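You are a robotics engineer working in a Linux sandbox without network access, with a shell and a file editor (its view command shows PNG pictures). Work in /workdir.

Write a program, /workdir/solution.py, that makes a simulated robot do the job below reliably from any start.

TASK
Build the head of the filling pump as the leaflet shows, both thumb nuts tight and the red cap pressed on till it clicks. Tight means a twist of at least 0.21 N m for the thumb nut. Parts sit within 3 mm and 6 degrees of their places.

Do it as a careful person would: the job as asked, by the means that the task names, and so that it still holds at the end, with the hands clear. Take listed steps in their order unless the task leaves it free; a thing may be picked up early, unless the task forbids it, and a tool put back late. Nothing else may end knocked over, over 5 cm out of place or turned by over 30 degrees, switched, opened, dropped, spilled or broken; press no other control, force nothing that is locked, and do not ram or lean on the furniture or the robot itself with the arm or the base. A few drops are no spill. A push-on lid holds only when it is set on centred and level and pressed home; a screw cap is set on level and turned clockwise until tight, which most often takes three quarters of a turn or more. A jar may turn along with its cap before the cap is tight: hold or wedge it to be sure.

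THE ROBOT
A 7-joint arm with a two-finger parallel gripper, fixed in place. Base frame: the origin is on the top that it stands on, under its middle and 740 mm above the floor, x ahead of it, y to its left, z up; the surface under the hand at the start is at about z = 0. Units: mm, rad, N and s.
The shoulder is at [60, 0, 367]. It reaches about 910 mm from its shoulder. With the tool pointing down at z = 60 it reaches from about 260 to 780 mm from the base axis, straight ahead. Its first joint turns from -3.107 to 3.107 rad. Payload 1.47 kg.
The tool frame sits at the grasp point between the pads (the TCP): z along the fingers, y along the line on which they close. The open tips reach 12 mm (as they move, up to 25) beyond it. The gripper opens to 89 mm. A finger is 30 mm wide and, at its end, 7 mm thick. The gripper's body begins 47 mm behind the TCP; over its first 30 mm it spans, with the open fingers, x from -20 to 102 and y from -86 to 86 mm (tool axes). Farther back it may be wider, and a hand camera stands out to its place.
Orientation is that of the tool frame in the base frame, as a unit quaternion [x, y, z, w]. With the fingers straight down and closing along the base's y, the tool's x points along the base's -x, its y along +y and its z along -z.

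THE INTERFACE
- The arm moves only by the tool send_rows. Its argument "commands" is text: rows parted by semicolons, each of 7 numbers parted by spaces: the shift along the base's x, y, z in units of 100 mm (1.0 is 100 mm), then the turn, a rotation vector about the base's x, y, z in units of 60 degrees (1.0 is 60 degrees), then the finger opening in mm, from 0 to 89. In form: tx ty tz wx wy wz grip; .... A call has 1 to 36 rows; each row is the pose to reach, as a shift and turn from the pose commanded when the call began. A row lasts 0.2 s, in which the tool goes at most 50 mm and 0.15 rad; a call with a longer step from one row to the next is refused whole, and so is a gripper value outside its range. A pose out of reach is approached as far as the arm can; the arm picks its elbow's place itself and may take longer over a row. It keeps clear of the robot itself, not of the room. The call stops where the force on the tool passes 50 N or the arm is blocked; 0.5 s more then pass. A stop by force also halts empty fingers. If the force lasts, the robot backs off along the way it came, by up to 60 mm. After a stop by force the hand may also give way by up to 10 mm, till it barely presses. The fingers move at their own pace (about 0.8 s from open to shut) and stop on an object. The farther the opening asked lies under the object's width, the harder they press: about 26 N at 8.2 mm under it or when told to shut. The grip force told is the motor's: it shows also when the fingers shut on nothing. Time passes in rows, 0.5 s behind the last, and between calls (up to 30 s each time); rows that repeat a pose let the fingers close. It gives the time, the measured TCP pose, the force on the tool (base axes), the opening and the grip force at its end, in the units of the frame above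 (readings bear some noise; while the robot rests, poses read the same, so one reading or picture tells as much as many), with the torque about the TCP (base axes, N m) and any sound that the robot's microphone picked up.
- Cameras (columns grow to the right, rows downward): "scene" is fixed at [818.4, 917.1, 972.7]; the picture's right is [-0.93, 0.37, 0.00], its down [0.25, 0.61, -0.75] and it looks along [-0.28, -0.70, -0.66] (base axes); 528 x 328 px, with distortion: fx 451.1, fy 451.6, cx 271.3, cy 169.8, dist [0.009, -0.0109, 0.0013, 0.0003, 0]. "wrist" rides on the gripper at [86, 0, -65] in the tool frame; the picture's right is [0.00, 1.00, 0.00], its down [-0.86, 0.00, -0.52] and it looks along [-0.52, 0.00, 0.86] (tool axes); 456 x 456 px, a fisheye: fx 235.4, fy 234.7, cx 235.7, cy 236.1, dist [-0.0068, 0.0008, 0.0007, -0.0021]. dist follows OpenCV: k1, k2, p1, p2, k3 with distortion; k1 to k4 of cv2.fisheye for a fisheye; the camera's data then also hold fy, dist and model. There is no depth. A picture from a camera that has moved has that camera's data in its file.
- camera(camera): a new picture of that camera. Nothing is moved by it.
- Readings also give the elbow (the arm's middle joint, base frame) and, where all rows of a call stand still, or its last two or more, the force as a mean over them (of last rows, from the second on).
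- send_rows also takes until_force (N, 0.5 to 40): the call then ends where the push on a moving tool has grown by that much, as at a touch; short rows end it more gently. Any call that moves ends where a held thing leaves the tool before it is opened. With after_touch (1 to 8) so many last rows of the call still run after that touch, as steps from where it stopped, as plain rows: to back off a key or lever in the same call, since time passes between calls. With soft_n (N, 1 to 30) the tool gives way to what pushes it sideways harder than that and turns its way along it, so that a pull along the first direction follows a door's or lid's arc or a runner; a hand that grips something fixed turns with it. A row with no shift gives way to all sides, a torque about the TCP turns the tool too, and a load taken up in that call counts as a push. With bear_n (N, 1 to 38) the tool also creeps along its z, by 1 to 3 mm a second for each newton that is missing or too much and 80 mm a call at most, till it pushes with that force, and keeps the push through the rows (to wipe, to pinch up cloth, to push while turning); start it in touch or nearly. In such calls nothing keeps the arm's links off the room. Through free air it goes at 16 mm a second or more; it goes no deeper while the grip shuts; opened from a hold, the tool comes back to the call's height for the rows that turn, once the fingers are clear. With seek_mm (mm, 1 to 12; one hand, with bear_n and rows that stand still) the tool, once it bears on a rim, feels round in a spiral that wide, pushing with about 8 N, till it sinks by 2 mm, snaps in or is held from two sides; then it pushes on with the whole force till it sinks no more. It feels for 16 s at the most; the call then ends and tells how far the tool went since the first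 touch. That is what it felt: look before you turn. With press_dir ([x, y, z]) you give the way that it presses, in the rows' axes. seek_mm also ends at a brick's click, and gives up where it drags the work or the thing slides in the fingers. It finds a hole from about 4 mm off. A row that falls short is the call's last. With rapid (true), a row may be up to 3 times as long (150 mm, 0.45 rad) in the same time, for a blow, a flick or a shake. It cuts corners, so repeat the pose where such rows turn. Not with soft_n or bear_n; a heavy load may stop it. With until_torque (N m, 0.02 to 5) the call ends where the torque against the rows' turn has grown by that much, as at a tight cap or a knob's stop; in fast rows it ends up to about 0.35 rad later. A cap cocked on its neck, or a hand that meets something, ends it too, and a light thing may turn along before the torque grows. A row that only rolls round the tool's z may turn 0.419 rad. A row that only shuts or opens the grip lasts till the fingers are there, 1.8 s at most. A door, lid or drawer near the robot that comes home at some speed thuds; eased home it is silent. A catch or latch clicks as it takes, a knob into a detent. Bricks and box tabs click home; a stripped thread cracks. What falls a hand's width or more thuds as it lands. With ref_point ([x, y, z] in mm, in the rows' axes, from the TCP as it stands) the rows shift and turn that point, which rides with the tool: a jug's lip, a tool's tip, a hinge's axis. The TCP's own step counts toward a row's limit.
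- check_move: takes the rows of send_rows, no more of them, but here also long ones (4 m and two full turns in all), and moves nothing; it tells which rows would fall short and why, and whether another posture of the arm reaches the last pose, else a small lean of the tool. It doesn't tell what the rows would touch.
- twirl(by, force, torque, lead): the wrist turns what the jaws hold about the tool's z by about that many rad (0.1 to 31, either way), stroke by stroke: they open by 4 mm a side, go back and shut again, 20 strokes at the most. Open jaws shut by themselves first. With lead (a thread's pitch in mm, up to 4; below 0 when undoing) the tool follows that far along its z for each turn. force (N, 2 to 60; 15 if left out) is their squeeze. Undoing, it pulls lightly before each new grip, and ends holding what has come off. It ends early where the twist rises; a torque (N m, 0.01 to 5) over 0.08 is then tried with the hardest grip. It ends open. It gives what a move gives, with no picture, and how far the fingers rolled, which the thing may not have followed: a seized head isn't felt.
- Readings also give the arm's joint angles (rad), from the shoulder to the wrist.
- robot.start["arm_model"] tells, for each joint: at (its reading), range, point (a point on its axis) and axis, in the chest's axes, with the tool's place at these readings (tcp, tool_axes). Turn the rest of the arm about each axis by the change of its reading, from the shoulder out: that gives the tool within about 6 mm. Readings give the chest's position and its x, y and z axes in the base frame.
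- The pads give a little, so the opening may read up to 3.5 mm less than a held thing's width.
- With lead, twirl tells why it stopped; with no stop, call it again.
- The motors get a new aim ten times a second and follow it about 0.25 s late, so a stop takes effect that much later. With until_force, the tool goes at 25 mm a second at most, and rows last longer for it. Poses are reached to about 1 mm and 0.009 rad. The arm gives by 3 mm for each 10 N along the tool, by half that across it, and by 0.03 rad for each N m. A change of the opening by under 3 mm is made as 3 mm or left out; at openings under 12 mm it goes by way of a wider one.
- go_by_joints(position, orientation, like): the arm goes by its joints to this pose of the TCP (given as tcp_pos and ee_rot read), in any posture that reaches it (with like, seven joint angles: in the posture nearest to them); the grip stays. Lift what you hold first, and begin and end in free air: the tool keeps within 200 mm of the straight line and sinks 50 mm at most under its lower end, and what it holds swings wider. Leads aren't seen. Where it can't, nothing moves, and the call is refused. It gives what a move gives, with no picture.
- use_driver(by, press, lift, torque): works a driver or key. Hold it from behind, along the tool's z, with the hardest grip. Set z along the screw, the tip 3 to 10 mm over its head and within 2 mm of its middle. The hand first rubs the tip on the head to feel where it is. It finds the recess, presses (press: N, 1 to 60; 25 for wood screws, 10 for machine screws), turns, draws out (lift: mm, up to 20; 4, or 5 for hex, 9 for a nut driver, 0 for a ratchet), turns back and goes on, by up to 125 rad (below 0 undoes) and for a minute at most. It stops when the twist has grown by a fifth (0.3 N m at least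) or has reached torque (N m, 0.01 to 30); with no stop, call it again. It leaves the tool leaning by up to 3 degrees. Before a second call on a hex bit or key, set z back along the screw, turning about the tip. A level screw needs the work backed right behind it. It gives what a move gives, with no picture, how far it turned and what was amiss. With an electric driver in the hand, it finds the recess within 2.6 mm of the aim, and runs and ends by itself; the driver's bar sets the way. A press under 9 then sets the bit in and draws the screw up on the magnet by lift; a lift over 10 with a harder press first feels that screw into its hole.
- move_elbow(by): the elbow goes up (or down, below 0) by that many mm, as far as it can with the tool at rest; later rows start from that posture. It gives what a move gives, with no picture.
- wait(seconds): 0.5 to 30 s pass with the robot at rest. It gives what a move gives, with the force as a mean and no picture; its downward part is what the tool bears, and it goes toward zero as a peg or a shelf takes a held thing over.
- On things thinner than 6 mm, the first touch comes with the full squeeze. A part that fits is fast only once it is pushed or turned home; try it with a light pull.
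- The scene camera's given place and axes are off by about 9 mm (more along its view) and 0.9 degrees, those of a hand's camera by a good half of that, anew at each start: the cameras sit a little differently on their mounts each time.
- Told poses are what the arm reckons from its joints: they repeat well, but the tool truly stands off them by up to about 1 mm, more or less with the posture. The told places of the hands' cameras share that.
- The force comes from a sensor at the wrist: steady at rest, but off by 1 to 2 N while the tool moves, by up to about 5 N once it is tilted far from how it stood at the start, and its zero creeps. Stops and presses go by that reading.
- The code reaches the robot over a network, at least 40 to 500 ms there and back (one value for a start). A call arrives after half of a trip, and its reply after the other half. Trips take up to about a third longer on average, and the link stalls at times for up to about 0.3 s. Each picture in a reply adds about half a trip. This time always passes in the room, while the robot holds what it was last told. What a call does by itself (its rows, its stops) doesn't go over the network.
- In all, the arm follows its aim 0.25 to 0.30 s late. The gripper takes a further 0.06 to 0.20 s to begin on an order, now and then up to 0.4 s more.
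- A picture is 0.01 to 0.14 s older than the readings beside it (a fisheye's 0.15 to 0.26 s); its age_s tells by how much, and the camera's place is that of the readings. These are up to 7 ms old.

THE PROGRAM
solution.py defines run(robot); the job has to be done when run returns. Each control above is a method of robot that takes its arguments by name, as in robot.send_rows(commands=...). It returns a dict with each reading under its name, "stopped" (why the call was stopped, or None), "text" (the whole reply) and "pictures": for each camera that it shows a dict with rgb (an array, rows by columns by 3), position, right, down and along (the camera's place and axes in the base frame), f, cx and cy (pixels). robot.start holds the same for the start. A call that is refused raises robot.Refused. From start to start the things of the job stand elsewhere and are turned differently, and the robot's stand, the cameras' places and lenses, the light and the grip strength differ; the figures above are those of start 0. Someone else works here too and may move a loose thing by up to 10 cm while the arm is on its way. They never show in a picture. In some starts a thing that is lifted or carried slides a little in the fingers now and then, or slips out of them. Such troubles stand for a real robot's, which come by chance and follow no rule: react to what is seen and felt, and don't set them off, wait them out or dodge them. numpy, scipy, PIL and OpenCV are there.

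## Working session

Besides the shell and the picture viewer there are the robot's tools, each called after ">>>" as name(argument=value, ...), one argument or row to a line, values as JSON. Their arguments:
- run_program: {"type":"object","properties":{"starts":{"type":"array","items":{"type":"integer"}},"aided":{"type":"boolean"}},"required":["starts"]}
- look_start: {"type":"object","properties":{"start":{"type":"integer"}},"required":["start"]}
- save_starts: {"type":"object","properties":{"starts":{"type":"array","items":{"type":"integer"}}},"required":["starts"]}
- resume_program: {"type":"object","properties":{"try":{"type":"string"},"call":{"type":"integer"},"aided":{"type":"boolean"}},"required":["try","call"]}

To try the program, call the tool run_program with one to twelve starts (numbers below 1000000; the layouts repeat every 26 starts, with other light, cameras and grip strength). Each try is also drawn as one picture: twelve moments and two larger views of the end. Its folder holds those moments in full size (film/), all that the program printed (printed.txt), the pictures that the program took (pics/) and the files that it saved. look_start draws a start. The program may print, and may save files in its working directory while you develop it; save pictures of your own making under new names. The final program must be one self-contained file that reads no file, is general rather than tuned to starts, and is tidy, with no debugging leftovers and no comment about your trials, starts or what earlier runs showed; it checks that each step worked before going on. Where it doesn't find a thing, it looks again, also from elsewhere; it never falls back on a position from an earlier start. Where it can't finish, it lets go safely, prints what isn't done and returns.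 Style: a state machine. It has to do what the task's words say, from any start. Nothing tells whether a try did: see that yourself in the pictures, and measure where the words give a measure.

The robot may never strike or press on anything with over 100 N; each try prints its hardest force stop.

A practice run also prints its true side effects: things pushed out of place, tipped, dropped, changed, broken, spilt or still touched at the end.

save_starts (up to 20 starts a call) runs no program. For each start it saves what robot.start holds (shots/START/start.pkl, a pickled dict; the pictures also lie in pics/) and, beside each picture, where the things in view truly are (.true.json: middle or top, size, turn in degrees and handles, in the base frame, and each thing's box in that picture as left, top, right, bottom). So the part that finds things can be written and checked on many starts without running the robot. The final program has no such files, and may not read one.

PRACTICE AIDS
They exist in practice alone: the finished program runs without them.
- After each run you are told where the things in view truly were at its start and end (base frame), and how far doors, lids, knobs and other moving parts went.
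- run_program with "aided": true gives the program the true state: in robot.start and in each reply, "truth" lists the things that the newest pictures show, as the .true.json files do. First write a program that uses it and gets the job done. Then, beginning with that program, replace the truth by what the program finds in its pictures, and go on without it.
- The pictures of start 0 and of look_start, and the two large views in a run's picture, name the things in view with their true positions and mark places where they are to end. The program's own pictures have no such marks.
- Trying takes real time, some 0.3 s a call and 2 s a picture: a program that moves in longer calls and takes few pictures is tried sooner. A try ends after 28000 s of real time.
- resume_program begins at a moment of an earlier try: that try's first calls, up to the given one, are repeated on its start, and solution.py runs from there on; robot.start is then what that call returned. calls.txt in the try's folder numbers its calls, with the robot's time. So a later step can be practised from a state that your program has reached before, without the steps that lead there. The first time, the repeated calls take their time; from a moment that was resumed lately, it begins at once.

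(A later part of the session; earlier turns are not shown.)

```bash
cd /workdir && sed -n 1,75p runs/035_start204/trace.txt | cut -c1-260; sed -n 1,30p runs/035_start204/calls.txt | cut -c1-330
```

```text
  0    0 == survey 0 tcp [367 -52 379]
  4    8    go_by_joints  [424.6 -82.6 158.5] F [0.8 2.3 1.0] T [0.030 -0.050 0.030] gap 88.8 0.0 the force on the tool passed its limit at 78 N (the readings   
  4    8 Setback: the arm stopped on its way the force on the tool passed its limit at 78 N (the readings are from after the stop); the commanded pose is now the measured one
  4    8 == recover 0 tcp [425 -83 158]
  4    8 == survey 0 tcp [425 -83 158]
  5    9    go_by_joints  [421.3 -79.5 158.0] F [1.2 2.0 0.7] T [0.060 0.010 0.030] gap 88.8 0.3 the force on the tool passed its limit at 56 N (the readings   
  5    9 Setback: the arm stopped on its way the force on the tool passed its limit at 56 N (the readings are from after the stop); the commanded pose is now the measured one
  5    9 == recover 0 tcp [421 -80 158]
  5    9 == survey 0 tcp [421 -80 158]
  6   10    go_by_joints  [417.9 -75.5 157.6] F [0.4 1.7 0.9] T [0.050 -0.070 0.030] gap 88.8 0.3 the force on the tool passed its limit at 63 N (the readings   
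  6   10 Setback: the arm stopped on its way the force on the tool passed its limit at 63 N (the readings are from after the stop); the commanded pose is now the measured one
  6   10 == recover 0 tcp [418 -76 158]
  6   10 == survey 0 tcp [418 -76 158]
  7   11    go_by_joints  [415.9 -72.0 157.3] F [0.7 1.8 0.9] T [0.000 -0.040 0.040] gap 88.8 0.1 the force on the tool passed its limit at 56 N (the readings   
  7   11 Setback: the arm stopped on its way the force on the tool passed its limit at 56 N (the readings are from after the stop); the commanded pose is now the measured one
  7   11 == recover 0 tcp [416 -72 157]
  7   11 == survey 0 tcp [416 -72 157]
  8   13    go_by_joints  [415.3 -69.6 156.5] F [0.8 2.3 0.5] T [-0.050 -0.020 0.050] gap 88.8 0.0 the force on the tool passed its limit at 54 N (the readings   
  8   13 Setback: the arm stopped on its way the force on the tool passed its limit at 54 N (the readings are from after the stop); the commanded pose is now the measured one
  8   13 == recover 0 tcp [415 -70 156]
  8   13 == survey 0 tcp [415 -70 156]
  9   14    go_by_joints  [414.2 -66.7 155.6] F [1.6 2.2 0.2] T [-0.050 0.000 0.040] gap 88.8 0.5 the force on the tool passed its limit at 62 N (the readings   
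  9   14 Setback: the arm stopped on its way the force on the tool passed its limit at 62 N (the readings are from after the stop); the commanded pose is now the measured one
  9   14 == recover 0 tcp [414 -67 156]
  9   14 == survey 0 tcp [414 -67 156]
 10   15    go_by_joints  [414.0 -64.9 155.1] F [1.6 1.5 -0.4] T [-0.060 -0.040 0.010] gap 88.8 0.2 the force on the tool passed its limit at 51 N (the readings   
 10   15 Setback: the arm stopped on its way the force on the tool passed its limit at 51 N (the readings are from after the stop); the commanded pose is now the measured one
 10   15 == recover 0 tcp [414 -65 155]
 10   15 == survey 0 tcp [414 -65 155]
 11   16    go_by_joints  [414.2 -63.8 153.9] F [0.4 1.0 -0.4] T [-0.040 -0.020 0.020] gap 88.8 0.1 the force on the tool passed its limit at 51 N (the readings   
 11   16    posture off [-1.50 -0.16 0.70 2.56 -0.15 0.72 -1.05] [-1.58 0.16 1.38 2.56 -0.27 0.65 -2.02]
 11   16 Setback: the arm stopped on its way the force on the tool passed its limit at 51 N (the readings are from after the stop); the commanded pose is now the measured one
 11   16 == recover 0 tcp [414 -64 154]
 11   16 == survey 0 tcp [414 -64 154]
 12   18    go_by_joints  [414.9 -64.0 154.3] F [2.0 0.8 -1.0] T [-0.040 0.000 -0.010] gap 88.8 0.0 the force on the tool passed its limit at 50 N (the readings   
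 12   18    posture off [-1.48 -0.17 0.68 2.56 -0.14 0.72 -1.01] [-1.55 0.16 1.35 2.55 -0.26 0.66 -1.96]
 12   18 Setback: the arm stopped on its way the force on the tool passed its limit at 50 N (the readings are from after the stop); the commanded pose is now the measured one
 12   18 == recover 0 tcp [415 -64 154]
 12   18 == survey 0 tcp [415 -64 154]
 13   19    go_by_joints  [415.8 -67.2 153.4] F [2.9 0.4 -0.5] T [0.000 -0.030 -0.040] gap 88.8 0.0 the force on the tool passed its limit at 53 N (the readings   
 13   19    posture off [-1.47 -0.17 0.67 2.55 -0.13 0.72 -0.97] [-1.50 0.17 1.29 2.54 -0.27 0.67 -1.86]
 13   19 Setback: the arm stopped on its way the force on the tool passed its limit at 53 N (the readings are from after the stop); the commanded pose is now the measured one
 13   19 == recover 0 tcp [416 -67 153]
 13   19 == survey 0 tcp [416 -67 153]
 14   20    go_by_joints  [416.3 -70.2 153.3] F [4.8 -1.8 -3.0] T [-0.080 0.040 -0.180] gap 88.8 0.6 the force on the tool passed its limit at 50 N (the readings   
 14   20    posture off [-1.44 -0.17 0.64 2.55 -0.14 0.73 -0.93] [-1.48 0.16 1.26 2.54 -0.27 0.67 -1.79]
 14   20 Setback: the arm stopped on its way the force on the tool passed its limit at 50 N (the readings are from after the stop); the commanded pose is now the measured one
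 14   20 == recover 0 tcp [416 -70 153]
 14   20 == survey 0 tcp [416 -70 153]
 17   24   pic 0
 19   26   pic 1
 21   28   pic 2
 23   30   pic 3
 25   32   pic 4
 25   32 == measure 0 tcp [128 384 345]
 28   40   pic 5
 31   44   pic 6
 33   47   pic 7
 36   51   pic 8
 36   51    add red cap [461 -324 10] zaxis [0.0 0.0 1.0] b 0.64
 36   51    add curved track [309 -28 29] zaxis [0.0 0.0 1.0] b 0.63
 36   51    add pin block [712 111 8] zaxis [0.0 0.0 1.0] b 0.52
 36   51    add roller [667 -4 11] zaxis [0.0 0.0 1.0] b 0.48
 36   51    add roller [756 71 11] zaxis [0.0 0.0 1.0] b 0.47
 36   51    add rotor star [684 213 9] zaxis [0.0 0.0 1.0] b 0.44
 36   51    add roller [651 298 11] zaxis [0.0 0.0 1.0] b 0.42
 36   51    add thumb nut [274 -273 8] zaxis [0.0 0.0 1.0] b 0.41
 36   51    add cover [413 -191 10] zaxis [0.0 0.0 1.0] b 0.39
 36   51    add tube guide [613 174 21] zaxis [0.0 0.0 1.0] b 0.36
 36   51    housing [498.40 -2.99 0.00] -135.01 mount [-0.72 0.74 10.16] [-0.9 4.2 0.3]
 36   51    loose [('red cap', '[461 -324]'), ('curved track', '[309 -28]'), ('pin block', '[712 111]'), ('roller pin', '[740 139]'), ('roller pin', '[712 111]'), ('roller pin', '[683 83]'), ('roller', '[667 -4]'), ('roller', '[756 71]'), ('rotor star', '[684 
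 36   51    cpu 28
 36   51 == choose 0 tcp [502 -1 255]
 36   51 == inspect 0 tcp [502 -1 255]
 40   85   pic 9
1 2.1 s go_by_joints
2 4.0 s go_by_joints
3 6.1 s go_by_joints
4 7.5 s go_by_joints
5 8.8 s go_by_joints
6 10.1 s go_by_joints
7 11.4 s go_by_joints
8 12.7 s go_by_joints
9 13.9 s go_by_joints
10 15.2 s go_by_joints
11 16.4 s go_by_joints
12 17.7 s go_by_joints
13 18.9 s go_by_joints
14 20.1 s go_by_joints
15 22.0 s go_by_joints
16 23.8 s go_by_joints
17 24.0 s camera
18 25.8 s go_by_joints
19 25.9 s camera
20 27.8 s go_by_joints
21 27.9 s camera
22 30.4 s go_by_joints
23 30.6 s camera
24 32.3 s go_by_joints
25 32.4 s camera
26 37.5 s go_by_joints
27 39.7 s go_by_joints
28 39.8 s camera
29 41.7 s go_by_joints
30 44.0 s go_by_joints
```

```bash
cd /workdir && cat src/30_kinematics.py src/40_arm.py
```

```text
# ---------------------------------------------------------------- the arm's chain

SHOULDER = np.array([60.0, 0.0, 367.0])
UPPER_ARM = np.array([52.5, 0.0, 293.0])
FOREARM = np.array([-77.5, 0.0, 342.5])
WRIST = np.array([-76.0, 0.0, 247.0])
ELBOW_SWING = 110.0
REACH = 910.0


def about(axis, angles):
    cross = np.cross(np.eye(3), np.eye(3)[axis])
    return np.eye(3) + np.multiply.outer(np.sin(angles), cross) + np.multiply.outer(1 - np.cos(angles), cross @ cross)


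def chain(q):
    """Elbow, wrist and tool frame at these joint angles."""
    upper = about(2, q[0]) @ about(1, q[1]) @ about(2, q[2])
    fore = upper @ about(1, q[3])
    hand = fore @ about(2, q[4]) @ about(1, q[5])
    elbow = SHOULDER + upper @ UPPER_ARM
    wrist = elbow + fore @ FOREARM
    return elbow, wrist, Pose(wrist + hand @ WRIST, hand @ about(2, q[6] + np.pi))


def postures(tool, limits):
    """Sets of joint angles that give this tool frame, with the elbow on top and the wrist not rolled over."""
    q7 = np.linspace(*limits[6], 360)
    hand = tool.R @ about(2, -q7 - np.pi)
    reach = tool.p - hand @ WRIST - SHOULDER
    a, b = np.linalg.norm(UPPER_ARM), np.linalg.norm(FOREARM)
    bend = ((reach ** 2).sum(1) - a * a - b * b) / (2 * a * b)
    q4 = np.arccos(np.clip(bend, -1, 1)) + np.arctan2(*UPPER_ARM[::2]) - np.arctan2(*FOREARM[::2])
    in_fore = about(1, -q4) @ UPPER_ARM + FOREARM
    in_hand = np.einsum("nij,ni->nj", hand, reach)
    sine = -in_hand[:, 1] / np.minimum(in_fore[:, 0], -1e-6)
    q5 = np.arcsin(np.clip(sine, -1, 1))
    q6 = wrap(np.arctan2(in_fore[:, 0] * np.cos(q5), in_fore[:, 2]) - np.arctan2(in_hand[:, 0], in_hand[:, 2]))
    upper = hand @ about(1, -q6) @ about(2, -q5) @ about(1, -q4)
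    side = np.where(upper[:, 2, 0] > 0, -1, 1)
    q1 = np.arctan2(side * upper[:, 1, 2], side * upper[:, 0, 2])
    q2 = side * np.arccos(np.clip(upper[:, 2, 2], -1, 1))
    q3 = np.arctan2(side * upper[:, 2, 1], -side * upper[:, 2, 0])
    elbow, sideways = upper @ UPPER_ARM, unit(np.cross(UP, reach))
    on_top = (np.abs((elbow * sideways).sum(1)) < ELBOW_SWING) & ((np.cross(elbow, reach) * sideways).sum(1) > 0)
    q = np.stack([q1, q2, q3, q4, q5, q6, q7], 1)[(np.abs(bend) < 1) & (np.abs(sine) < 0.97) & on_top]
    return q[((q >= limits[:, 0]) & (q <= limits[:, 1])).all(1)]


def strain(q, limits):
    """How awkward postures are: elbow swung out, wrist rolled over, joints near their ends."""
    room = np.minimum(q - limits[:, 0], limits[:, 1] - q)
    swing = np.abs(np.sin(q[:, 2]) * np.sin(q[:, 1]))
    return (0.25 * q[:, 2] ** 2 + 1.5 * swing ** 2 + 0.3 * q[:, 4] ** 2 + 0.03 * q[:, 6] ** 2
            + 25 * (np.maximum(0.3 - room, 0) ** 2).sum(1))


def best_posture(tool, limits, like=None):
    """The easiest joint angles for a tool frame (the last kept near `like`) and their strain; None if out of reach."""
    q = postures(tool, limits)
    if not len(q):
        return None, np.inf
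    effort = strain(q, limits)
    best = np.argmin(effort if like is None else effort + (q[:, 6] - like[6]) ** 2)
    return q[best], effort[best]


def hand_frame(position, heading, tilt=0.0):
    """Fingers down, the camera looking along `heading`; tilt leans the fingers that way too."""
    return Pose(position, about(2, heading) @ about(1, np.pi - tilt))
# ---------------------------------------------------------------- the controls

class Stuck(Exception):
    """A move could not be planned, was refused or did not get where it should."""


class Arm:
    """The robot's controls in terms of frames, and its latest readings."""

    def __init__(self, robot):
        self.robot = robot
        self.limits = np.array(robot.start["arm_model"]["range"])
        self.mount = np.zeros(6)
        self.note(robot.start)
        self.opening = self.gap
        self.first_view = View(robot.start["pictures"]["wrist"], self.tool, self.gap, self.mount)
        self.camera = self.tool.inverse() @ self.first_view.told

    def note(self, reply):
        self.tool = Pose(reply["tcp_pos"], Rotation.from_quat(reply["ee_rot"]).as_matrix())
        self.gap, self.joints = reply["finger_gap"], np.array(reply["joint angles"])
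        self.stopped, self.heard = reply["stopped"] or "", str(reply.get("heard") or "")
        return reply

    def call(self, control, **arguments):
        try:
            return getattr(self.robot, control)(**arguments)
        except self.robot.Refused as refusal:
            raise Stuck(str(refusal)) from refusal

    def look(self):
        return View(self.call("camera", camera="wrist")["pictures"]["wrist"], self.tool, self.gap, self.mount)

    def send(self, frames, **options):
        """Goes through the frames, a row each. True unless it was stopped or fell short."""
        for first in range(0, len(frames), 36):
            rows = [[*(frame.p - self.tool.p) / 100,
                     *Rotation.from_matrix(frame.R @ self.tool.R.T).as_rotvec() * 3 / np.pi, self.opening]
                    for frame in frames[first:first + 36]]
            commands = "; ".join(" ".join(f"{value:.5f}" for value in row) for row in rows)
            self.note(self.call("send_rows", commands=commands, **options))
            if self.stopped or self.tool.apart(frames[first + len(rows) - 1])[0] > 4:
                return False
        return True

    def move(self, target, step=15.0, **options):
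        """Goes straight to the target, by `step` mm a row."""
        return self.send(strides(self.tool, target, step), **options)

    def shift(self, by, step, **options):
        return self.move(self.tool.shifted(by), step, **options)

    def trim(self, target):
        """Takes out what a move left between the tool and its target."""
        for _ in range(2):
            distance, angle = self.tool.apart(target)
            if distance > 0.3 or angle > 0.006:
                self.move(target, 3.0, until_force=8)

    def fingers(self, opening):
        self.opening = float(np.clip(opening, 0, 89))
        self.send([self.tool] * 2)

    def swing(self, joints):
        """Goes to a posture joint by joint, or else takes the tool along the same way by rows."""
        target = chain(joints)[2]
        try:
            self.note(self.call("go_by_joints", position=target.p.tolist(), like=joints.tolist(),
                                orientation=Rotation.from_matrix(target.R).as_quat().tolist()))
        except Stuck:
            count = int(np.abs(joints - self.joints).sum() / 0.04) + 2
            self.send([chain(stop)[2] for stop in np.linspace(self.joints, joints, count)[1:]])
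        return not self.stopped and self.tool.apart(target)[0] < 8

    def twirl(self, **options):
        reply = self.note(self.call("twirl", **options))
        self.opening = self.gap
        return reply["text"]
```

```bash
cd /workdir && cat src/50_planner.py
```

```text
# ---------------------------------------------------------------- planning

LIFT = 95.0
TRAVEL_ROOM = 40.0
STEEPEST = 1.45
NARROW_ROOM = 6.0
NARROW_COST = 2.0
HIGHEST_COST = 12.0
TIP_GRIP = Grip(Pose(-fingertip(0) * UP), 0, 0)

# A way leads from a frame of the tool out to free air: its frames, in the tool's, and the posture at its end.
Way = collections.namedtuple("Way", "cost frames joints")
# A frame of the tool at a part, with a way for the open hand and one for the hand with the part in it.
Stance = collections.namedtuple("Stance", "cost tool opening open_way loaded_way")
Plan = collections.namedtuple("Plan", "cost grip pick")


def tilt_cost(tilt):
    return np.where(tilt < STEEPEST, 1.2 * tilt ** 2, np.inf)


def bearing(point):
    return np.arctan2(point[1] - SHOULDER[1], point[0] - SHOULDER[0])


def ring_frame(angle, radius=390.0, tilt=-0.3):
    """High over the table, with the camera on the outer side."""
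    return hand_frame(SHOULDER * [1, 1, 0] + polar(radius, angle, 345), angle + np.pi, tilt)


def room_round(body, others, enough):
    """The free distance round a body, counted up to `enough`."""
    for other in others:
        enough = body.clearance(other, enough)
        if enough < -3:
            break
    return enough


def ways_out(tool, rise):
    """The corners of ways from a tool frame to free air: up, leaning away from the arm, back, or aside first."""
    top, outward = rise * UP, bearing(tool.p)
    yield [tool.shifted(top)]
    for back in (-40 * tool.R[:, 2], -90 * tool.R[:, 2]):
        yield [tool.shifted(back), tool.shifted(back * [1, 1, 0] + top)]
    for lean in (0.15, 0.3):
        leaning = Pose(tool.p, turn(polar(lean, outward + QUARTER)) @ tool.R)
        yield [tool.shifted(0.15 * top), leaning.shifted(0.65 * top), leaning.shifted(top)]
    for length, angle in itertools.product((15, 40, 90), outward + np.radians([0, 45, -45, 90, -90, 135, -135, 180])):
        yield [tool.shifted(shift) for shift in (4 * UP, polar(length, angle, 4), polar(length, angle, rise))]


def lowest(body):
    return (body.shape.wire @ body.pose.R[2]).min() + body.pose.p[2]


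def touches(part):
    """Frames for the shut fingertips, upright or aslant, just over the top of a part."""
    steps = np.arange(-80, 81, 1.5)
    level = part.pose(part.shape.wire)[:, 2].max() - 3
    spots = np.stack(np.meshgrid(part.middle[0] + steps, part.middle[1] + steps, level), -1).reshape(-1, 3)
    outside = part.distance(spots)
    spots = spots[outside < outside.min() + 0.3]
    return [hand_frame(spot + 6 * UP, heading, tilt) @ Pose((-PAD_HALF * np.sign(tilt), 0, 0))
            for spot in spots[spread(0, len(spots), 7).astype(int)]
            for heading in spread(0, 2 * np.pi, 24) for tilt in (0.0, -0.25, 0.25, -0.5, 0.5)]


class Planner:
    """Finds postures and ways that keep hand, arm and load clear of these bodies, and off the shunned frames."""

    def __init__(self, arm, bodies, shunned=()):
        self.arm, self.bodies, self.shunned, self.strains = arm, bodies, shunned, {}

    def arm_room(self, joints):
        elbow, wrist, _ = chain(joints)
        points = np.linspace(elbow, wrist, 10)
        return min(points[:, 2].min(), *(body.shape.nearest(body.pose.local(points), 90)
                                         for body in self.bodies if body.shape is not COLUMN)) - 50

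    def effort(self, tool):
        """What it costs the arm to hold the tool so."""
        key, tilt = (*np.round(tool.p / 12), *np.round(tool.R[:, ::2].ravel() * 30)), np.pi - tool.lean
        if key not in self.strains:
            self.strains[key] = best_posture(tool, self.arm.limits)[1] if tilt < STEEPEST else np.inf
        return tilt_cost(tilt) + 0.5 * self.strains[key]

    def strain_along(self, frames):
        """How much the arm's strain grows while the tool goes through the frames, and its last posture."""
        joints, first = best_posture(frames[0], self.arm.limits)
        worst = first
        for frame in frames:
            last, (joints, effort) = joints, best_posture(frame, self.arm.limits, joints)
            if joints is None or np.abs(joints - last)[3:].max() > 0.5 or self.arm_room(joints) < 0:
                return np.inf, None
            worst = max(worst, effort)
        return worst - first, joints

    def way_out(self, tool, loads, ways, bound):
        """The easiest of the ways on which each load (shape, hold, bodies, room) keeps that room to those bodies."""
        best = None
        for count, way in enumerate(ways):
            cost = 0.1 * (len(way) - 1)
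            if best and count > 4:
                break
            if cost < bound and room_round(Body(loads[0][0], way[-1]), self.bodies, 9.0) > 8:
                frames = [frame for a, b in itertools.pairwise([tool, *way]) for frame in strides(a, b, 14, 0.1)]
                if all(room_round(Body(shape, frame @ hold), others, 2.0) > room
                       for frame in frames for shape, hold, others, room in loads):
                    effort, joints = self.strain_along([tool, *frames[::-2][::-1]])
                    if cost + 0.5 * effort < bound:
                        best = Way(cost + 0.5 * effort, [tool.inverse() @ frame for frame in way], joints)
                        bound = best.cost - 0.1
        return best

    def tightness(self, tool, grip, hand):
        """What it costs to work at a tool frame: for the arm, for want of room and for want of a view."""
        headroom = lowest(Body(hand_at(round(grip.width)), tool))
        room = room_round(Body(hand, tool), self.bodies, 12.0) if headroom > 1.2 else 0
        if room < 1.5 or any(far < 25 and angle < 0.45 for far, angle in map(tool.apart, self.shunned)):
            return np.inf
        pinched = tool([(0, 0, fingertip(grip.width) + beyond) for beyond in (-8, 2)])
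        hidden = np.any([body.hides(pinched, tool(self.arm.camera.p)) for body in self.bodies], axis=0)
        return self.effort(tool) + 0.4 * max(0, 4 - headroom) + 2 / room - 2 / 12 + 0.6 * hidden.mean()

    def options(self, grip, places, opening, bound):
        """The tool's best frames, with their costs, for the grip on a part in one of these frames."""
        hand = hand_at(round(opening))
        tools = [tool for place in places if tilt_cost(np.pi - (tool := place @ grip.tool).lean) < bound]
        tips = np.array([tool(fingertip_corners(round(opening))) for tool in tools]).reshape(-1, 8, 3)
        room = np.min([tips[..., 2], *(body.distance(tips) for body in self.bodies if body.shape is HOUSING)], axis=0)
        costs = [(self.tightness(tool, grip, hand), tool) for tool, free in zip(tools, room.min(1))
                 if free > 1.2 and self.effort(tool) < bound]
        return sorted((pair for pair in costs if pair[0] < bound), key=lambda pair: pair[0])[:5]

    def stance(self, grip, options, opening, part, rise, bound):
        """The first of these options that has ways in and out; with `part` given, to pick that up."""
        hand = hand_at(round(opening))
        for cost, tool in options:
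            ways = list(itertools.islice(ways_out(tool, rise), None if part else 1))
            way = loaded = self.way_out(tool, [(hand, Pose(), self.bodies + [part] * bool(part), 1.2)], ways, bound - cost)
            if way and part:
                others = [body for body in self.bodies if part.clearance(body, 0.0) > -4]
                loads = [(hand_at(round(grip.width)), Pose(), self.bodies, 1.2),
                         (part.shape, tool.inverse() @ part.pose, others, room_round(part, others, 2.0) - 0.5)]
                loaded = self.way_out(tool, loads, ways, bound - cost - way.cost)
            if loaded:
                return Stance(cost + way.cost + loaded.cost, tool, opening, way, loaded)
        return None

    def put(self, grip, places, rise, bound=np.inf):
        opening = grip.width + RELEASE_ROOM
        return self.stance(grip, self.options(grip, places, opening, bound), opening, None, rise, bound)

    def plan(self, part, places, rise, rivals=25):
        """The best grip by which to pick the part up and bring it to one of the places, of the first and some rivals."""
        kind, best, attempts = part.kind, None, 30
        starts = [part.pose @ alike for alike in kind.alike]
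        pointing = np.array([grip.tool.R[:, 2] for grip in kind.grips])
        floors = np.array([grip.cost for grip in kind.grips])
        for frames in (starts, places):
            downward = (-pointing @ np.array([frame.R[2] for frame in frames]).T).max(1)
            floors += tilt_cost(np.arccos(np.clip(downward, -1, 1)))
        floors = (floors[:, None] + [0, NARROW_COST]).ravel()
        for index in np.argsort(floors, kind="stable"):
            grip, bound = kind.grips[index // 2], best.cost - 0.1 if best else HIGHEST_COST
            if floors[index] >= bound or best and rivals <= 0 or attempts <= 0:
                break
            opening, cost = grip.width + (PICK_ROOM, NARROW_ROOM)[index % 2], grip.cost + NARROW_COST * (index % 2)
            options = self.options(grip, starts, opening, bound - cost)
            put = options and self.put(grip, places, rise, bound - cost - options[0][0])
            pick = put and self.stance(grip, options, opening, part, LIFT, bound - cost - put.cost)
            rivals, attempts = rivals - bool(best), attempts - bool(put)
            if pick:
                best = Plan(cost + pick.cost + put.cost, grip, pick)
        return best

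    def drag(self, part):
        """A plan to lay the shut fingertips on a part that no grip fits, and to draw it over the table into the open."""
        options = self.options(TIP_GRIP, touches(part), 0, HIGHEST_COST)
        hand, room = (hand_at(0), Pose(), self.bodies, 1.2), room_round(part, self.bodies, 2.0) - 0.5
        shifts = np.concatenate([polar(length, spread(0, 2 * np.pi, 16)) for length in (40, 80)])
        gains = np.array([room_round(Body(part.shape, part.pose.shifted(shift)), self.bodies, 150.0) for shift in shifts])
        for shift, (cost, tool) in itertools.product(shifts[np.argsort(-gains)[:12]], options):
            loads = [hand, (part.shape, tool.inverse() @ part.pose, self.bodies, room)]
            drawn = self.way_out(tool, loads, [[tool.shifted(shift), tool.shifted(shift + LIFT * UP)]], HIGHEST_COST)
            way = drawn and self.way_out(tool, [hand], ways_out(tool, LIFT), HIGHEST_COST)
            if way:
                return Plan(cost, TIP_GRIP, Stance(cost, tool, 0, way, drawn))
        return None

    def route(self, goal, gap, load):
        """Postures to pass through, joint by joint, from the arm's present one to the goal."""
        start, limits = self.arm.joints, self.arm.limits

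        def room(joints):
            tool = chain(joints)[2]
            pieces = [Body(hand_at(round(gap)), tool)] + ([Body(load.shape, tool @ load.pose)] if load else [])
            return min(self.arm_room(joints) + TRAVEL_ROOM / 2,
                       *(min(room_round(piece, self.bodies, TRAVEL_ROOM), lowest(piece)) for piece in pieces))

        ends = [(chain(joints)[2].p, room(joints)) for joints in (start, goal)]

        def passable(a, b, enough):
            for joints in np.linspace(a, b, int(np.abs(b - a).max() / 0.04) + 4)[1:-1]:
                place = chain(joints)[2].p
                needed = min(free - 2 + 0.15 * np.linalg.norm(place - end) for end, free in ends)
                if room(joints) < min(needed, enough):
                    return False
            return True

        def raised(joints, height):
            tool = chain(joints)[2]
            return best_posture(tool.shifted(max(0, height - tool.p[2]) * UP), limits, joints)[0]

        def on_ring(joints, height):
            tool = chain(joints)[2]
            return best_posture(Pose(ring_frame(bearing(tool.p)).p * [1, 1, 0] + height * UP, tool.R), limits, joints)[0]

        def overhead(joints):
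            return np.array([np.clip(bearing(chain(joints)[1]), *limits[0]), -0.3, 0.0, 1.9, *joints[4:]])

        routes = [[start, goal]]
        for height in (170, 230, 290, 360):
            firsts, lasts = ([detour(joints, height) for detour in (raised, on_ring)] for joints in (start, goal))
            routes += [[start, stop, goal] for stop in firsts + lasts]
            routes += [[start, first, last, goal] for first in firsts for last in lasts]
        routes += [[start, raised(start, height), overhead(start), overhead(goal), raised(goal, height), goal]
                   for height in (0, 170, 230, 290)]
        routes = [route for route in routes if all(stop is not None for stop in route)]
        for enough, route in itertools.product((TRAVEL_ROOM - 1, TRAVEL_ROOM / 2 - 1), routes):
            if all(passable(a, b, enough) for a, b in itertools.pairwise(route)):
                return [joints for a, b in itertools.pairwise(route) if np.abs(b - a).max() > 0.005
                        for joints in np.linspace(a, b, int(np.abs(b - a)[:6].max() / 1.1) + 2)[1:]]
        raise Stuck("no clear way")

    def vantage(self, spot, distance, used):
        """Joint angles from which the camera looks down on the spot, aslant from elsewhere if eyes were used before."""
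        around = spot + np.concatenate([polar(radius, spread(0, 2 * np.pi, 8)) for radius in (15, 50, 100)])
        choices = []
        for heading, tilt in itertools.product(spread(0, 2 * np.pi, 12), (-0.3, 0.0, 0.35, 0.7)):
            frame = hand_frame((0, 0, 0), heading, tilt)
            camera = frame @ self.arm.camera
            ray = camera.R @ unit([0, -0.25, 1])
            eye = spot - distance * ray
            tool = frame.shifted(eye - camera.p)
            joints, effort = best_posture(tool, self.arm.limits)
            if joints is not None:
                hidden = np.any([body.hides(around, eye) for body in self.bodies], axis=0).mean()
                again = sum(np.exp(-np.linalg.norm(eye - other) / 120) for other in used)
                slant = abs(np.arccos(-ray[2]) - (0.65 if used else 0.3))
                choices.append((0.5 * effort + 1.5 * slant + 3 * hidden + 3 * again, tool, joints))
        for _, tool, joints in sorted(choices, key=lambda choice: choice[0]):
            if room_round(Body(hand_at(89), tool), self.bodies, 30.0) > 25 and self.arm_room(joints) > 10:
                return joints
        return None
```

```bash
cd /workdir && cat src/55_table.py; cat dev/hook.py; cat dev/lib.py
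```

```text
# ---------------------------------------------------------------- the state of the table

FOUND = 0.33
HINTED = 0.2
NEAR = 45.0
ARRIVAL = 180.0
SHORT_DROP = 5.0
SEARCH_SPOTS = [SHOULDER * [1, 1, 0] + polar(radius, angle) for radius, widest, count in ((330, 2.6, 6), (600, 1.9, 8))
                for angle in spread(-widest, widest, count)]


def pins_in(block):
    return [Part(PIN_KIND, block.pose @ Pose((x, 0, PIN_FOOT))) for x in PIN_HOLES]


class Table:
    """What is known to stand where."""

    def __init__(self):
        self.housing = None
        self.fixed, self.loose, self.fitted = list(ROBOT), [], []
        self.occupied, self.pins_in_block = [], len(PIN_HOLES)
        self.hints, self.inspected, self.mistaken, self.overlooked = [], [], [], []
        self.bar = FOUND

    def bodies(self, *but):
        return [body for body in self.fixed + self.loose + self.fitted if body not in but]

    def of_kind(self, kind):
        return [part for part in self.loose if part.kind is kind]

    def missing(self, kind):
        needed = 1 if kind is BLOCK_KIND else sum(step.kind is kind for step in STEPS[len(self.fitted):])
        if kind is PIN_KIND and not self.of_kind(BLOCK_KIND):
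            needed -= self.pins_in_block
        return needed - len(self.of_kind(kind))

    def wanted(self):
        return [kind for kind in KINDS if self.missing(kind) > 0]

    def holder(self, part):
        """The block that a pin stands in; any other part goes by itself."""
        blocks = self.of_kind(BLOCK_KIND) if part.kind is PIN_KIND and abs(part.pose.R[2, 2]) > 0.95 else []
        return next((block for block in blocks if block.distance(part.pose([0 * UP, 44 * UP])).min() < -2), part)

    def group(self, part):
        """The part, and the pins that stand in it."""
        return [other for other in self.loose if self.holder(other) is part]

    def add(self, part, views):
        self.pins_in_block += self.holder(part) is not part
        self.loose.append(part)
        self.occupied.append(part.middle)
        if part.kind is BLOCK_KIND:
            self.loose += sorted(pins_in(part), key=lambda pin: -support(pin, views, [part])[0])[:self.pins_in_block]
            self.suspect(PIN_KIND, part.middle, 50)

    def take(self, part):
        self.pins_in_block -= self.holder(part) is not part
        self.loose.remove(part)

    def forget(self, part):
        part = self.holder(part)
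        self.loose = [other for other in self.loose if self.holder(other) is not part]
        self.suspect(part.kind, part.middle, 150)

    def doubt(self, part):
        """Forgets a part that could not be taken as it was seen, and trusts that sighting less if it comes again."""
        self.mistaken.append(part)
        self.take(part)
        self.suspect(part.kind, part.middle, 150)

    def relent(self):
        """Begins the search anew, content with fainter sightings."""
        self.bar, self.inspected, self.mistaken = HINTED, [], []

    def suspect(self, kind, spot, reach=np.inf):
        """Notes that a part of this kind has been lost over this spot: places within reach are worth a look anew."""
        plumb = np.linspace(spot, spot * [1, 1, 0], 60)
        room = np.min([plumb[:, 2], *(body.distance(plumb) for body in self.bodies())], axis=0)
        self.hints.append((1.0, kind, plumb[np.argmax(room < 12)]))
        self.inspected = [other for other in self.inspected if np.linalg.norm(other - spot) > reach]

    def next_spot(self):
        """Where to look for missing parts: where there was a hint of one, then all round. None if nowhere."""
        self.hints = sorted((hint for hint in self.hints if hint[1] in self.wanted()), key=lambda hint: -hint[0])
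        last = self.inspected[0] if self.inspected else self.housing.pose.p
        all_round = sorted(SEARCH_SPOTS, key=lambda spot: np.linalg.norm(spot - last)) if self.wanted() else []
        for spot in [spot for _, _, spot in self.hints] + all_round:
            spot = spot + DECK * (self.housing.distance(spot + 5 * UP) < 0) * UP
            if all(np.linalg.norm(spot - other) > NEAR for other in self.inspected):
                self.inspected.append(spot)
                return spot
        return None

    def sight_upright(self, views):
        """The missing parts that views of the whole table may show, as (certainty, part) pairs."""
        chart, rest = Chart(views, (250, 0), 800, 2.0, self.bodies()), Pose(R=self.housing.pose.R)
        return [(belief(part, views, chart.bodies), part)
                for kind in self.wanted() for part in search_upright(kind, rest, chart, self.missing(kind) + 4)]

    def sight_around(self, views, spot):
        """The missing parts that near views of a spot may show, lying any way, as (certainty, part) pairs."""
        bodies, found = self.bodies(), []
        for view in views:
            view.discount(bodies)
        chart, rest = Chart(views, spot, 200, 1.5, bodies), Pose(R=self.housing.pose.R)
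        for kind in self.wanted():
            seated = [Part(kind, self.housing.pose @ step.seat.shifted(step.rest * UP))
                      for step in STEPS[len(self.fitted):] if step.kind is kind is STEPS[len(self.fitted)].kind]
            seated += [pin for block in self.of_kind(BLOCK_KIND) for pin in pins_in(block) if kind is PIN_KIND]
            seated = [part for part in seated if np.linalg.norm(part.middle - spot) < NEAR]
            spots = [spot, *suspects(kind, views, spot, bodies, 4), *(part.middle + 4 * UP for part in seated)]
            parts = seated + search_upright(kind, rest, chart, 2) + search_fallen(kind, views, spots, bodies)
            found += [(1.5 * certainty, part) for certainty, part in weigh(parts, views, bodies)]
            found += [(0.41 * support(part, views, bodies)[0] / kind.least_support, part) for part in seated]
        return found

    def take_stock(self, sightings, views, spots=()):
        """Adds the parts that are clearly sighted, near one of the spots if given, and returns them; others become hints."""
        known, hinted = list(self.loose), []
        sightings = [(certainty - 0.2 * sum(part.resembles(other, 8, 0.2) for other in self.mistaken), part)
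                     for certainty, part in sightings]
        for certainty, part in sorted(sightings, key=lambda pair: -pair[0]):
            others = self.bodies(self.holder(part)) + hinted
            twins = any(np.linalg.norm(part.middle - other.middle) < 8 for other in self.loose + hinted)
            wanted = certainty > HINTED and self.missing(part.kind) > 0 and not twins
            in_reach = np.linalg.norm(part.middle - SHOULDER) < REACH
            if wanted and in_reach and min(room_round(part, others, 1.0), lowest(part)) > -2.5:
                nearest = min((np.linalg.norm(part.middle - spot) for spot in spots), default=0)
                if certainty > self.bar and nearest < NEAR + 5:
                    self.add(part, views)
                else:
                    hinted.append(part)
                    self.hints.append((certainty, part.kind, part.middle))
        return [part for part in self.loose if part not in known]

    def follow(self, part, views, spot, strictness=1.0):
        """False if near views of a spot show that a loose part has gone. One close to the spot is fitted anew.

        A part that seemed gone before, and was then found in the same place, is only faint and is left as it is.
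        """
        part = self.holder(part)
        others = self.bodies(part)
        views = [view for view in views if view.shows(part, others)]
        if not views:
            return True
        play = (4, 4, 0.1 if part.kind.folds else 1e-4)
        there = Part(part.kind, fit_on_level(part.shape, part.pose, views, others, play, (6, 4, 3, 2, 1.5, 1.5)))
        before, after = (support(body, views, others)[0] for body in (part, there))
        if max(before, after) < strictness * part.kind.least_support:
            if any(part.resembles(other, 3, 0.2) for other in self.overlooked):
                return True
            self.overlooked.append(part)
            self.forget(part)
            return False
        if after > before - 0.03 and part.distance(spot) < 80:
            change = there.pose @ part.pose.inverse()
            for moved in self.group(part):
                moved.pose = Pose.flat(*change.p, change.yaw) @ moved.pose
        return True

    def review(self, views, spot):
        """Follows all loose parts in these views. True if none has left its place."""
        return all([self.follow(part, views, spot) for part in [part for part in self.loose if self.holder(part) is part]])

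    def spare_places(self, part, rest):
        """Frames in which the part rests so on open table, among where things have stood and in easy reach."""
        corners = np.array([0 * UP, *self.occupied, *self.housing.pose(CASE_CORNERS)], np.float32)
        hull, others, radius = cv2.convexHull(corners[:, :2].copy()), self.bodies(part), part.shape.radius
        spots = np.concatenate([SHOULDER * [1, 1, 0] + polar(r, np.arange(-1.7, 1.7, 0.06)) for r in range(300, 601, 25)])
        spots = spots[[cv2.pointPolygonTest(hull, spot[:2].tolist(), True) > radius / 3 for spot in spots]]
        room = np.min([body.distance(spots + z * UP) for body in others for z in (10, 80)], axis=0)
        merit = np.minimum(room - radius, 110) - 0.06 * np.linalg.norm(spots - part.middle, axis=1)
        chosen = [part.middle]
        for spot in spots[np.argsort(-merit)]:
            if len(chosen) < 4 and all(np.linalg.norm(spot - other) > 60 for other in chosen):
                chosen.append(spot)
        frames = [Pose.flat(*spot[:2], SHORT_DROP, yaw) @ rest @ alike for spot in chosen[1:]
                  for yaw in spread(0, 2 * np.pi, 12) for alike in part.kind.alike[::1 if part.kind.folds else 12]]
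        return [frame for frame in frames if room_round(Body(part.shape, frame), others, 13.0) > 12]

    def seats(self, step):
        """The frames that a step's part may have in its seat, and how high over them it arrives."""
        return [self.housing.pose @ step.seat @ alike for alike in step.kind.alike], ARRIVAL - step.seat.p[2]

    def when_needed(self, part):
        """The step for which the part is last needed, and the other bodies that will be there by then."""
        index = max(i for i, step in enumerate(STEPS) if step.kind is part.kind)
        built = [Part(step.kind, self.housing.pose @ step.seat) for step in STEPS[:index]]
        return STEPS[index], self.fixed + built + [other for other in self.loose
                                                   if other.kind not in [step.kind for step in STEPS[:index + 1]]]


# ===== DEV HOOK
import pickle as _pk, time as _tm, traceback as _tb
_LOG=[]; _OUT=[]; _S={'a':None,'state':'','t':0,'calls':0}
def _p(*a):
    _OUT.append('%3d %4.0f '%(_S['calls'],_S['t'])+' '.join(str(x) for x in a))
print=_p
def _f(v,n=1): return '['+' '.join('%.*f'%(n,x) for x in np.ravel(v))+']'
def _pp(P): return (P.p.copy(),P.R.copy()) if P is not None else None
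class _R:
    def __init__(s,r): s.r=r; s.start=r.start; s.Refused=r.Refused
    def __getattr__(s,n):
        def call(**k):
            _S['calls']+=1
            try: rep=getattr(s.r,n)(**k)
            except s.r.Refused as e:
                _p('  REFUSED',n,str(e)[:300],'from',_f(_S['a'].arm.joints,2),'to',_f(k.get('like',[]),2)); raise
            _S['t']=rep.get('time_s',_S['t']); a=_S['a']
            if n=='camera':
                p=dict(rep['pictures']['wrist']); p.update(tcp=a.arm.tool.p.tolist(),quat=Rotation.from_matrix(a.arm.tool.R).as_quat().tolist(),gap=a.arm.gap,truth=rep.get('truth'),
                    note=dict(state=_S['state'],mount=a.arm.mount.copy(),hold=_pp(a.hold),goal=_pp(a.goal),kind=a.part and a.part.kind.name,part=a.part and _pp(a.part.pose),housing=a.table.housing and _pp(a.table.housing.pose),
                    fixed=[_pp(b.pose) for b in a.table.fixed],loose=[(b.kind.name,_pp(b.pose)) for b in a.table.loose],fitted=[(b.kind.name,_pp(b.pose)) for b in a.table.fitted],call=_S['calls']))
                _LOG.append(p); _p('  pic',len(_LOG)-1)
            else:
                opt={x:y for x,y in k.items() if x not in('commands','position','orientation','like')}
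                short='approached as far' in rep['text']
                if rep['stopped'] or rep.get('heard') or short or n=='twirl' or 'soft_n' in k or 'bear_n' in k:
                    _p('  ',n,' '.join('%s=%s'%(x[:5],y) for x,y in opt.items()),_f(rep['tcp_pos']),'F',_f(rep['ft_force']),'T',_f(rep['torque'],3),'gap',rep['finger_gap'],rep['finger_force'],(rep['stopped'] or '')[:60 if 'force on the tool changed' not in (rep['stopped'] or '') else 18],rep.get('heard') or '',('SHORT q '+_f(rep['joint angles'],2)+' '+rep['text'][max(0,rep['text'].find('approached as far')-150):][:320].replace('\n',' ')) if short else '',rep.get('fingers rolled',''))
                if n=='go_by_joints':
                    d=np.abs(np.array(rep['joint angles'])-k['like']).max()
                    if d>0.15 and abs(k['like'][1])>0.15: _p('   posture off',_f(k['like'],2),_f(rep['joint angles'],2))
            return rep
        return call
def _wrap(name):
    f=getattr(Assembly,name)
    def g(self):
        _S['state']=name; t0=_tm.process_time()
        _p('==',name,len(self.table.fitted),'tcp',_f(self.arm.tool.p,0))
        if name=='approach':
            pl=self.plan; w=[pl.pick.tool]
            _p('  ',self.part.kind.name,_f(self.part.middle),'cost %.2f tilt %.0f'%(pl.cost,np.degrees(np.pi-w[0].lean)),'tips',_f(pl.grip.tool((0,0,fingertip(pl.grip.width)))),'w',pl.grip.width,'ways',len(pl.pick.open_way.frames),len(pl.pick.loaded_way.frames),'q',_f(pl.pick.open_way.joints,2))
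        if name in('release','press') and self.hold:
            P=self.arm.tool@self.hold; _p('   ended off goal (housing axes)',self.part.kind.name,_f(self.table.housing.pose.R.T@(P.p-self.goal.p),2),'ang %.1f'%np.degrees(P.apart(self.goal)[1]),'toolx',_f(self.table.housing.pose.R.T@self.arm.tool.R[:,0]))
        r=f(self)
        if name=='measure': _p('   housing',_f(self.table.housing.pose.p,2),'%.2f'%np.degrees(self.table.housing.pose.yaw),'mount',_f(self.arm.mount[:3],2),_f(self.arm.mount[3:]*1000)); _p('   loose',[(p.kind.name,_f(p.middle[:2],0)) for p in self.table.loose])
        if _tm.process_time()-t0>8: _p('   cpu %.0f'%(_tm.process_time()-t0))
        return r
    setattr(Assembly,name,g)
for _n in _STATES: _wrap(_n)
_fih=fit_in_hand
def fit_in_hand(kind,hold,view,*a):
    r=h=_fih(kind,hold,view,*a); m=kind.shape.middle
    tr=[t for t in (_LOG[-1]['truth'] or []) if np.linalg.norm(np.array(t['centre'])-view.tool(h(m)))<40 and t['size'][2]<200]
    tr.sort(key=lambda t:np.linalg.norm(np.array(t['centre'])-view.tool(h(m))))
    _p('   hold',kind.name,'d',_f(h(m)-hold(m),2),_f(np.degrees(Rotation.from_matrix(h.R@hold.R.T).as_rotvec())),'s %.2f'%support(Body(kind.shape,view.tool@h),[view],*a)[0],*[('true-est',_f(view.tool.local(t['centre'])-h(m)),'tilt',t['tilt']) for t in tr[:1]])
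    return r
_sb=Assembly.setback
def _setback(self,reason,state):
    if isinstance(reason,Exception) and not isinstance(reason,Stuck): _p('CRASH',_tb.format_exc())
    return _sb(self,reason,state)
Assembly.setback=_setback
_his=Assembly.height_in_seat
def _his2(self,expected):
    n=len(_LOG); r=_his(self,expected); m=self.seat(self.step.kind.shape.middle)
    tr=sorted([t for c in _LOG[n:] for t in c['truth'] or [] if t['name']==_TN[self.step.kind.name]],key=lambda t:np.linalg.norm(t['centre']-m))
    _p('   seat',len(_LOG)-n,'views h',r if r is None else round(r,1),*[('true',_f(t['centre']-m),t['tilt']) for t in tr[:1]])
    return r
Assembly.height_in_seat=_his2
_TN={'roller pin':'roller pin','roller':'pump roller','rotor star':'rotor star','curved track':'curved track','tube guide':'tube guide','cover':'pump cover','thumb nut':'thumb nut','red cap':'shaft cap','pin block':'pin block'}
_sg=Table.sight_around
def _sightings(self,views,spot):
    F=sorted(_sg(self,views,spot),key=lambda x:-x[0])
    T=[t for c in _LOG[-len(views):] for t in c['truth'] or []]
    new=lambda t,k: t['name']==_TN[k.name] and all(np.linalg.norm(b.middle-t['centre'])>(13 if k is STAR_KIND else 8) for b in self.loose+self.fitted if b.kind is k)
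    def off(p):
        lean=np.degrees(p.pose.lean)
        return min([(round(np.linalg.norm(p.middle-t['centre'])),round(min(abs(lean-t['tilt']),abs(180-lean-t['tilt']) if p.kind.reversible else 999))) for t in T if new(t,p.kind)],default='-')
    ok=[(b,p) for b,p in F if room_round(p,self.bodies(self.holder(p)),1.0)>-2.5]
    _p('   spot',_f(spot,0),'sight',' | '.join('%s %.2f %s l%.0f off %s'%(p.kind.name[-5:],b,_f(p.middle,0),np.degrees(p.pose.lean),off(p)) for b,p in ok[:3]))
    _p('   truth',*{(t['name'][-5:],tuple(t['centre']),t['tilt']) for t in T for k in self.wanted() if new(t,k)})
    return F
Table.sight_around=_sightings
_fol=Table.follow
def _follow(self,part,views,*n,**k):
    b=part.pose; r=_fol(self,part,views,*n,**k)
    if r is False or part is _S['a'].part: _p('   follow',part.kind.name,r,_f(part.middle,0),_f(part.pose.p-b.p),'s %.2f'%support(part,views,self.bodies(part))[0])
    return r
Table.follow=_follow
_add=Table.add
def _add2(self,part,views):
    _p('   add',part.kind.name,_f(part.middle,0),'zaxis',_f(part.pose.R[:,2]),'b %.2f'%belief(part,views,self.bodies())); _add(self,part,views)
Table.add=_add2
def run(robot):
    import builtins
    t0=_tm.time()
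    try:
        a=Assembly(_R(robot)); _S['a']=a; a.run()
    except Exception:
        _p('CRASH',_tb.format_exc())
    finally:
        _pk.dump(_LOG,open('log.pkl','wb')); open('trace.txt','w').write('\n'.join(_OUT)+'\n')
        sb=[l[18:70] for l in _OUT if 'Setback' in l]
        builtins.print(_OUT[-1][-300:],'| real %.0f cpu %.0f'%(_tm.time()-t0,_tm.process_time()),'| setbacks',len(sb))
import sys,pickle,glob,time; sys.path.insert(0,'dev')
exec(compile(''.join(open(f).read()+'\n\n' for f in sorted(glob.glob('src/*.py'))),'solution','exec'))
from mont import mont
np.set_printoptions(precision=2,suppress=True,linewidth=160)
def load(run,mount=None):
    L=pickle.load(open(run+'/log.pkl','rb')); mount=np.zeros(6) if mount is None else mount; out=[]
    for c in L:
        if c.get('model')!='fisheye': continue
        v=View(c,Pose(c['tcp'],Rotation.from_quat(c['quat']).as_matrix()),c['gap'],mount); v.truth=c.get('truth'); v.note=c.get('note'); out.append(v)
    return out
def truth(views):
    T={}
    for v in views:
        for t in v.truth or []: T[(t['name'],tuple(t['centre']))]=t
    return list(T.values())
def overlay(v,bodies,zoom=3,pad=14,others=(),crop=True,r=1):
    uv=np.concatenate([v.pixels(b.pose(v.outline(b,others)[:,0])) for b in bodies])
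    if not len(uv): uv=np.concatenate([v.pixels(b.pose(b.shape.wire)) for b in bodies])
    lo=np.clip(uv.min(0)-pad,0,440).astype(int); hi=np.clip(uv.max(0)+pad,lo+8,456).astype(int)
    if not crop: lo=np.array([0,0]); hi=np.array([456,456])
    im=cv2.resize(v.rgb[lo[1]:hi[1],lo[0]:hi[0],::-1].astype(np.uint8),None,fx=zoom,fy=zoom,interpolation=cv2.INTER_CUBIC)
    for p in (uv-lo+0.5)*zoom-0.5: cv2.circle(im,(int(round(p[0])),int(round(p[1]))),r,(0,255,255),-1)
    return im
TSH={'roller pin':(PIN,0,4),'pump roller':(ROLLER,0,0),'rotor star':(STAR,6.5,0),'curved track':(TRACK,-22.5,0),'tube guide':(GUIDE,0,0),'pump cover':(COVER,0,0),'thumb nut':(NUT,0,0),'shaft cap':(CAP,0,0),'pin block':(PIN_BLOCK,0,0),'leaflet':(LEAFLET,0,0)}
def tbody(t):
    sh,dy,z=TSH[t['name']]
    return Body(sh,Pose.flat(*t['centre'][:2],t['foot_top_z'][0],np.radians(t['yaw']))@Pose((0,dy,0)))
def scene(s):
    R=pickle.load(open('dev/h.pkl','rb'))[s]
    V=load(f'runs/011_start{s}',R[2].copy())
    return V,Body(HOUSING,Pose.flat(*R[0][:2],0,R[1])),Body(LEAFLET,Pose.flat(*R[3][:2],0,R[4]))
KN={k.name:k for k in KINDS}
class _Rb:
    class Refused(Exception): pass
    start=pickle.load(open('shots/0/start.pkl','rb'))
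def restore(v,joints=None):
    n=v.note; a=Assembly(_Rb); t=a.table; a.arm.mount[:]=n['mount']; v.mount=a.arm.mount
    t.housing=Body(HOUSING,Pose(*n['housing'])); t.fixed=[*ROBOT,t.housing,Body(BACKDROP,t.housing.pose)]+[Body(LEAFLET,Pose(*p)) for p in n['fixed'][3:][-1:]]
    t.loose=[Part(KN[k],Pose(*p)) for k,p in n['loose']]; t.fitted=[Part(KN[k],Pose(*p)) for k,p in n['fitted']]
    a.arm.tool=v.tool; a.arm.gap=40; a.arm.joints=best_posture(v.tool,a.arm.limits)[0] if joints is None else np.array(joints)
    if n['kind']: a.part=Part(KN[n['kind']],Pose(*n['part']))
    a.hold=n['hold'] and Pose(*n['hold'])
    return a
TK={'roller pin':PIN_KIND,'pump roller':ROLLER_KIND,'rotor star':STAR_KIND,'curved track':TRACK_KIND,'tube guide':GUIDE_KIND,'pump cover':COVER_KIND,'thumb nut':NUT_KIND,'shaft cap':CAP_KIND,'pin block':BLOCK_KIND}
def layouts():
    import os
    D=pickle.load(open('dev/layouts.pkl','rb')) if os.path.exists('dev/layouts.pkl') else {}
    if len(D)==26: return D
    for f in sorted(glob.glob('runs/*/log.pkl')):
        s=int(f.split('start')[1].split('/')[0]); run=f[:-8]
        if s%26 in D or int(f[5:8])<11: continue
        if f[5:8]=='011': V,H,Lf=scene(s); D[s%26]=((H.pose.p,H.pose.R),[(Lf.pose.p,Lf.pose.R)],truth(V)); continue
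        V=load(run); n=[v for v in V if v.note['housing'] and v.note['state'] not in('survey','measure')]
        if n and V[0].truth: D[s%26]=(n[0].note['housing'],n[0].note['fixed'][3:],truth(V[:9]))
    pickle.dump(D,open('dev/layouts.pkl','wb')); return D

def mkview(c):
    v=View(c,Pose(c['tcp'],Rotation.from_quat(c['quat']).as_matrix()),c['gap'],c['note']['mount']); v.truth=c.get('truth'); v.note=c['note']; return v
def bodies_of(n):
    H=Body(HOUSING,Pose(*n['housing']))
    return [*ROBOT,H]+[Body(LEAFLET,Pose(*p)) for p in n['fixed'][3:][-1:]]+[Part(KN[k],Pose(*p)) for k,p in n['loose']+n['fitted']]
TN={v.name:k for k,v in TK.items()}
def true_middle(v,kind,near,reach=25):
    ts=[t for t in v.truth or [] if t['name']==TN[kind.name]]
    if not ts: return None
    ps=[tbody(t).pose(kind.shape.middle) if t['tilt']<5 else np.array(t['centre']) for t in ts]
    p=min(ps,key=lambda p:np.linalg.norm(p-near))
    return p if np.linalg.norm(p-near)<reach else None
def table_of(s):
    h,lf,T=layouts()[s]; t=Table(); t.housing=H=Body(HOUSING,Pose(*h)); t.fixed=[*ROBOT,H,Body(BACKDROP,H.pose)]+[Body(LEAFLET,Pose(*p)) for p in lf]
    for x in T:
        if x['name']=='leaflet': continue
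        p=Part(TK[x['name']],tbody(x).pose)
        if not p.kind.folds: p.pose=Pose(p.pose.p,H.pose.R)
        if not any(o.kind is p.kind and o.pose.apart(p.pose)[0]<5 for o in t.loose): t.loose.append(p); t.occupied.append(p.middle)
    return t
def near_part(t,x,y): return min(t.loose,key=lambda p:np.linalg.norm(p.middle[:2]-(x,y)))
def topview(bodies,centre,reach=250,scale=1.0):
    n=int(2*reach*scale); im=np.full((n,n,3),255,np.uint8)
    for b in bodies:
        w=b.pose(b.shape.wire); w=w[w[:,2]<260]
        for p in w:
            c=(int(255*min(1,p[2]/150)),0,int(255*(1-min(1,p[2]/150)))) if p[2]>=0 else (0,0,0)
            cv2.circle(im,(int((-(p[1]-centre[1])+reach)*scale),int((-(p[0]-centre[0])+reach)*scale)),0,c,-1)
    return im
def insp(name):
    """views, table, spot, unknown truths of a saved inspection"""
    V=[mkview(c) for c in pickle.load(open('dev/insp/%s.pkl'%name,'rb'))]; a=restore(V[-1]); t=a.table
    for v in V: v.mount=a.arm.mount
    import os; f='dev/hyp/mount%s.pkl'%name.split('_')[0]
    if os.path.exists(f) and int(name.split('_')[0])<128:
        m,p,R=pickle.load(open(f,'rb')); a.arm.mount[:]=m; ch=Pose(p,R)@t.housing.pose.inverse()
        if ch.apart(Pose())[1]<0.1:
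            for b in [t.housing]+t.fitted: b.pose=ch@b.pose
    t.pins_in_block=sum(t.holder(p) is not p for p in t.loose) if t.of_kind(BLOCK_KIND) else max(0,3-len(t.fitted))
    t.occupied=[tbody(x).middle for x in layouts()[int(name.split('_')[0])%26][2] if x['name']!='leaflet']
    A=np.zeros((3,3)); b=np.zeros(3)
    for v in V:
        r=v.told.R@unit([0,-0.25,1]); M=np.eye(3)-np.outer(r,r); A+=M; b+=M@v.told.p
    spot=np.linalg.solve(A+1e-4*np.eye(3),b)
    T={}
    for v in V:
        for x in v.truth or []:
            if x['name'] in TK and t.missing(TK[x['name']])>0 and all(np.linalg.norm(p.middle-x['centre'])>(13 if p.kind is STAR_KIND else 8) for p in t.loose+t.fitted if p.kind is TK[x['name']]):
                T[x['name'],tuple(np.round(np.array(x['centre'])/6))]=x
    return V,a,spot,list(T.values())
def crop(v,point,bodies=(),w=40,size=240,others=()):
    c=v.pixels(np.array(point,float)).astype(int); lo=np.clip(c-[w,w],0,456-2*w); z=size/2/w
    im=cv2.resize(v.rgb[lo[1]:lo[1]+2*w,lo[0]:lo[0]+2*w,::-1].astype(np.uint8),None,fx=z,fy=z,interpolation=cv2.INTER_CUBIC)
    for b in bodies:
        for q in (v.pixels(b.pose(v.outline(b,others)[:,0]))-lo+0.5)*z-0.5: cv2.circle(im,(int(round(q[0])),int(round(q[1]))),0,(0,255,255),-1)
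    return im
```

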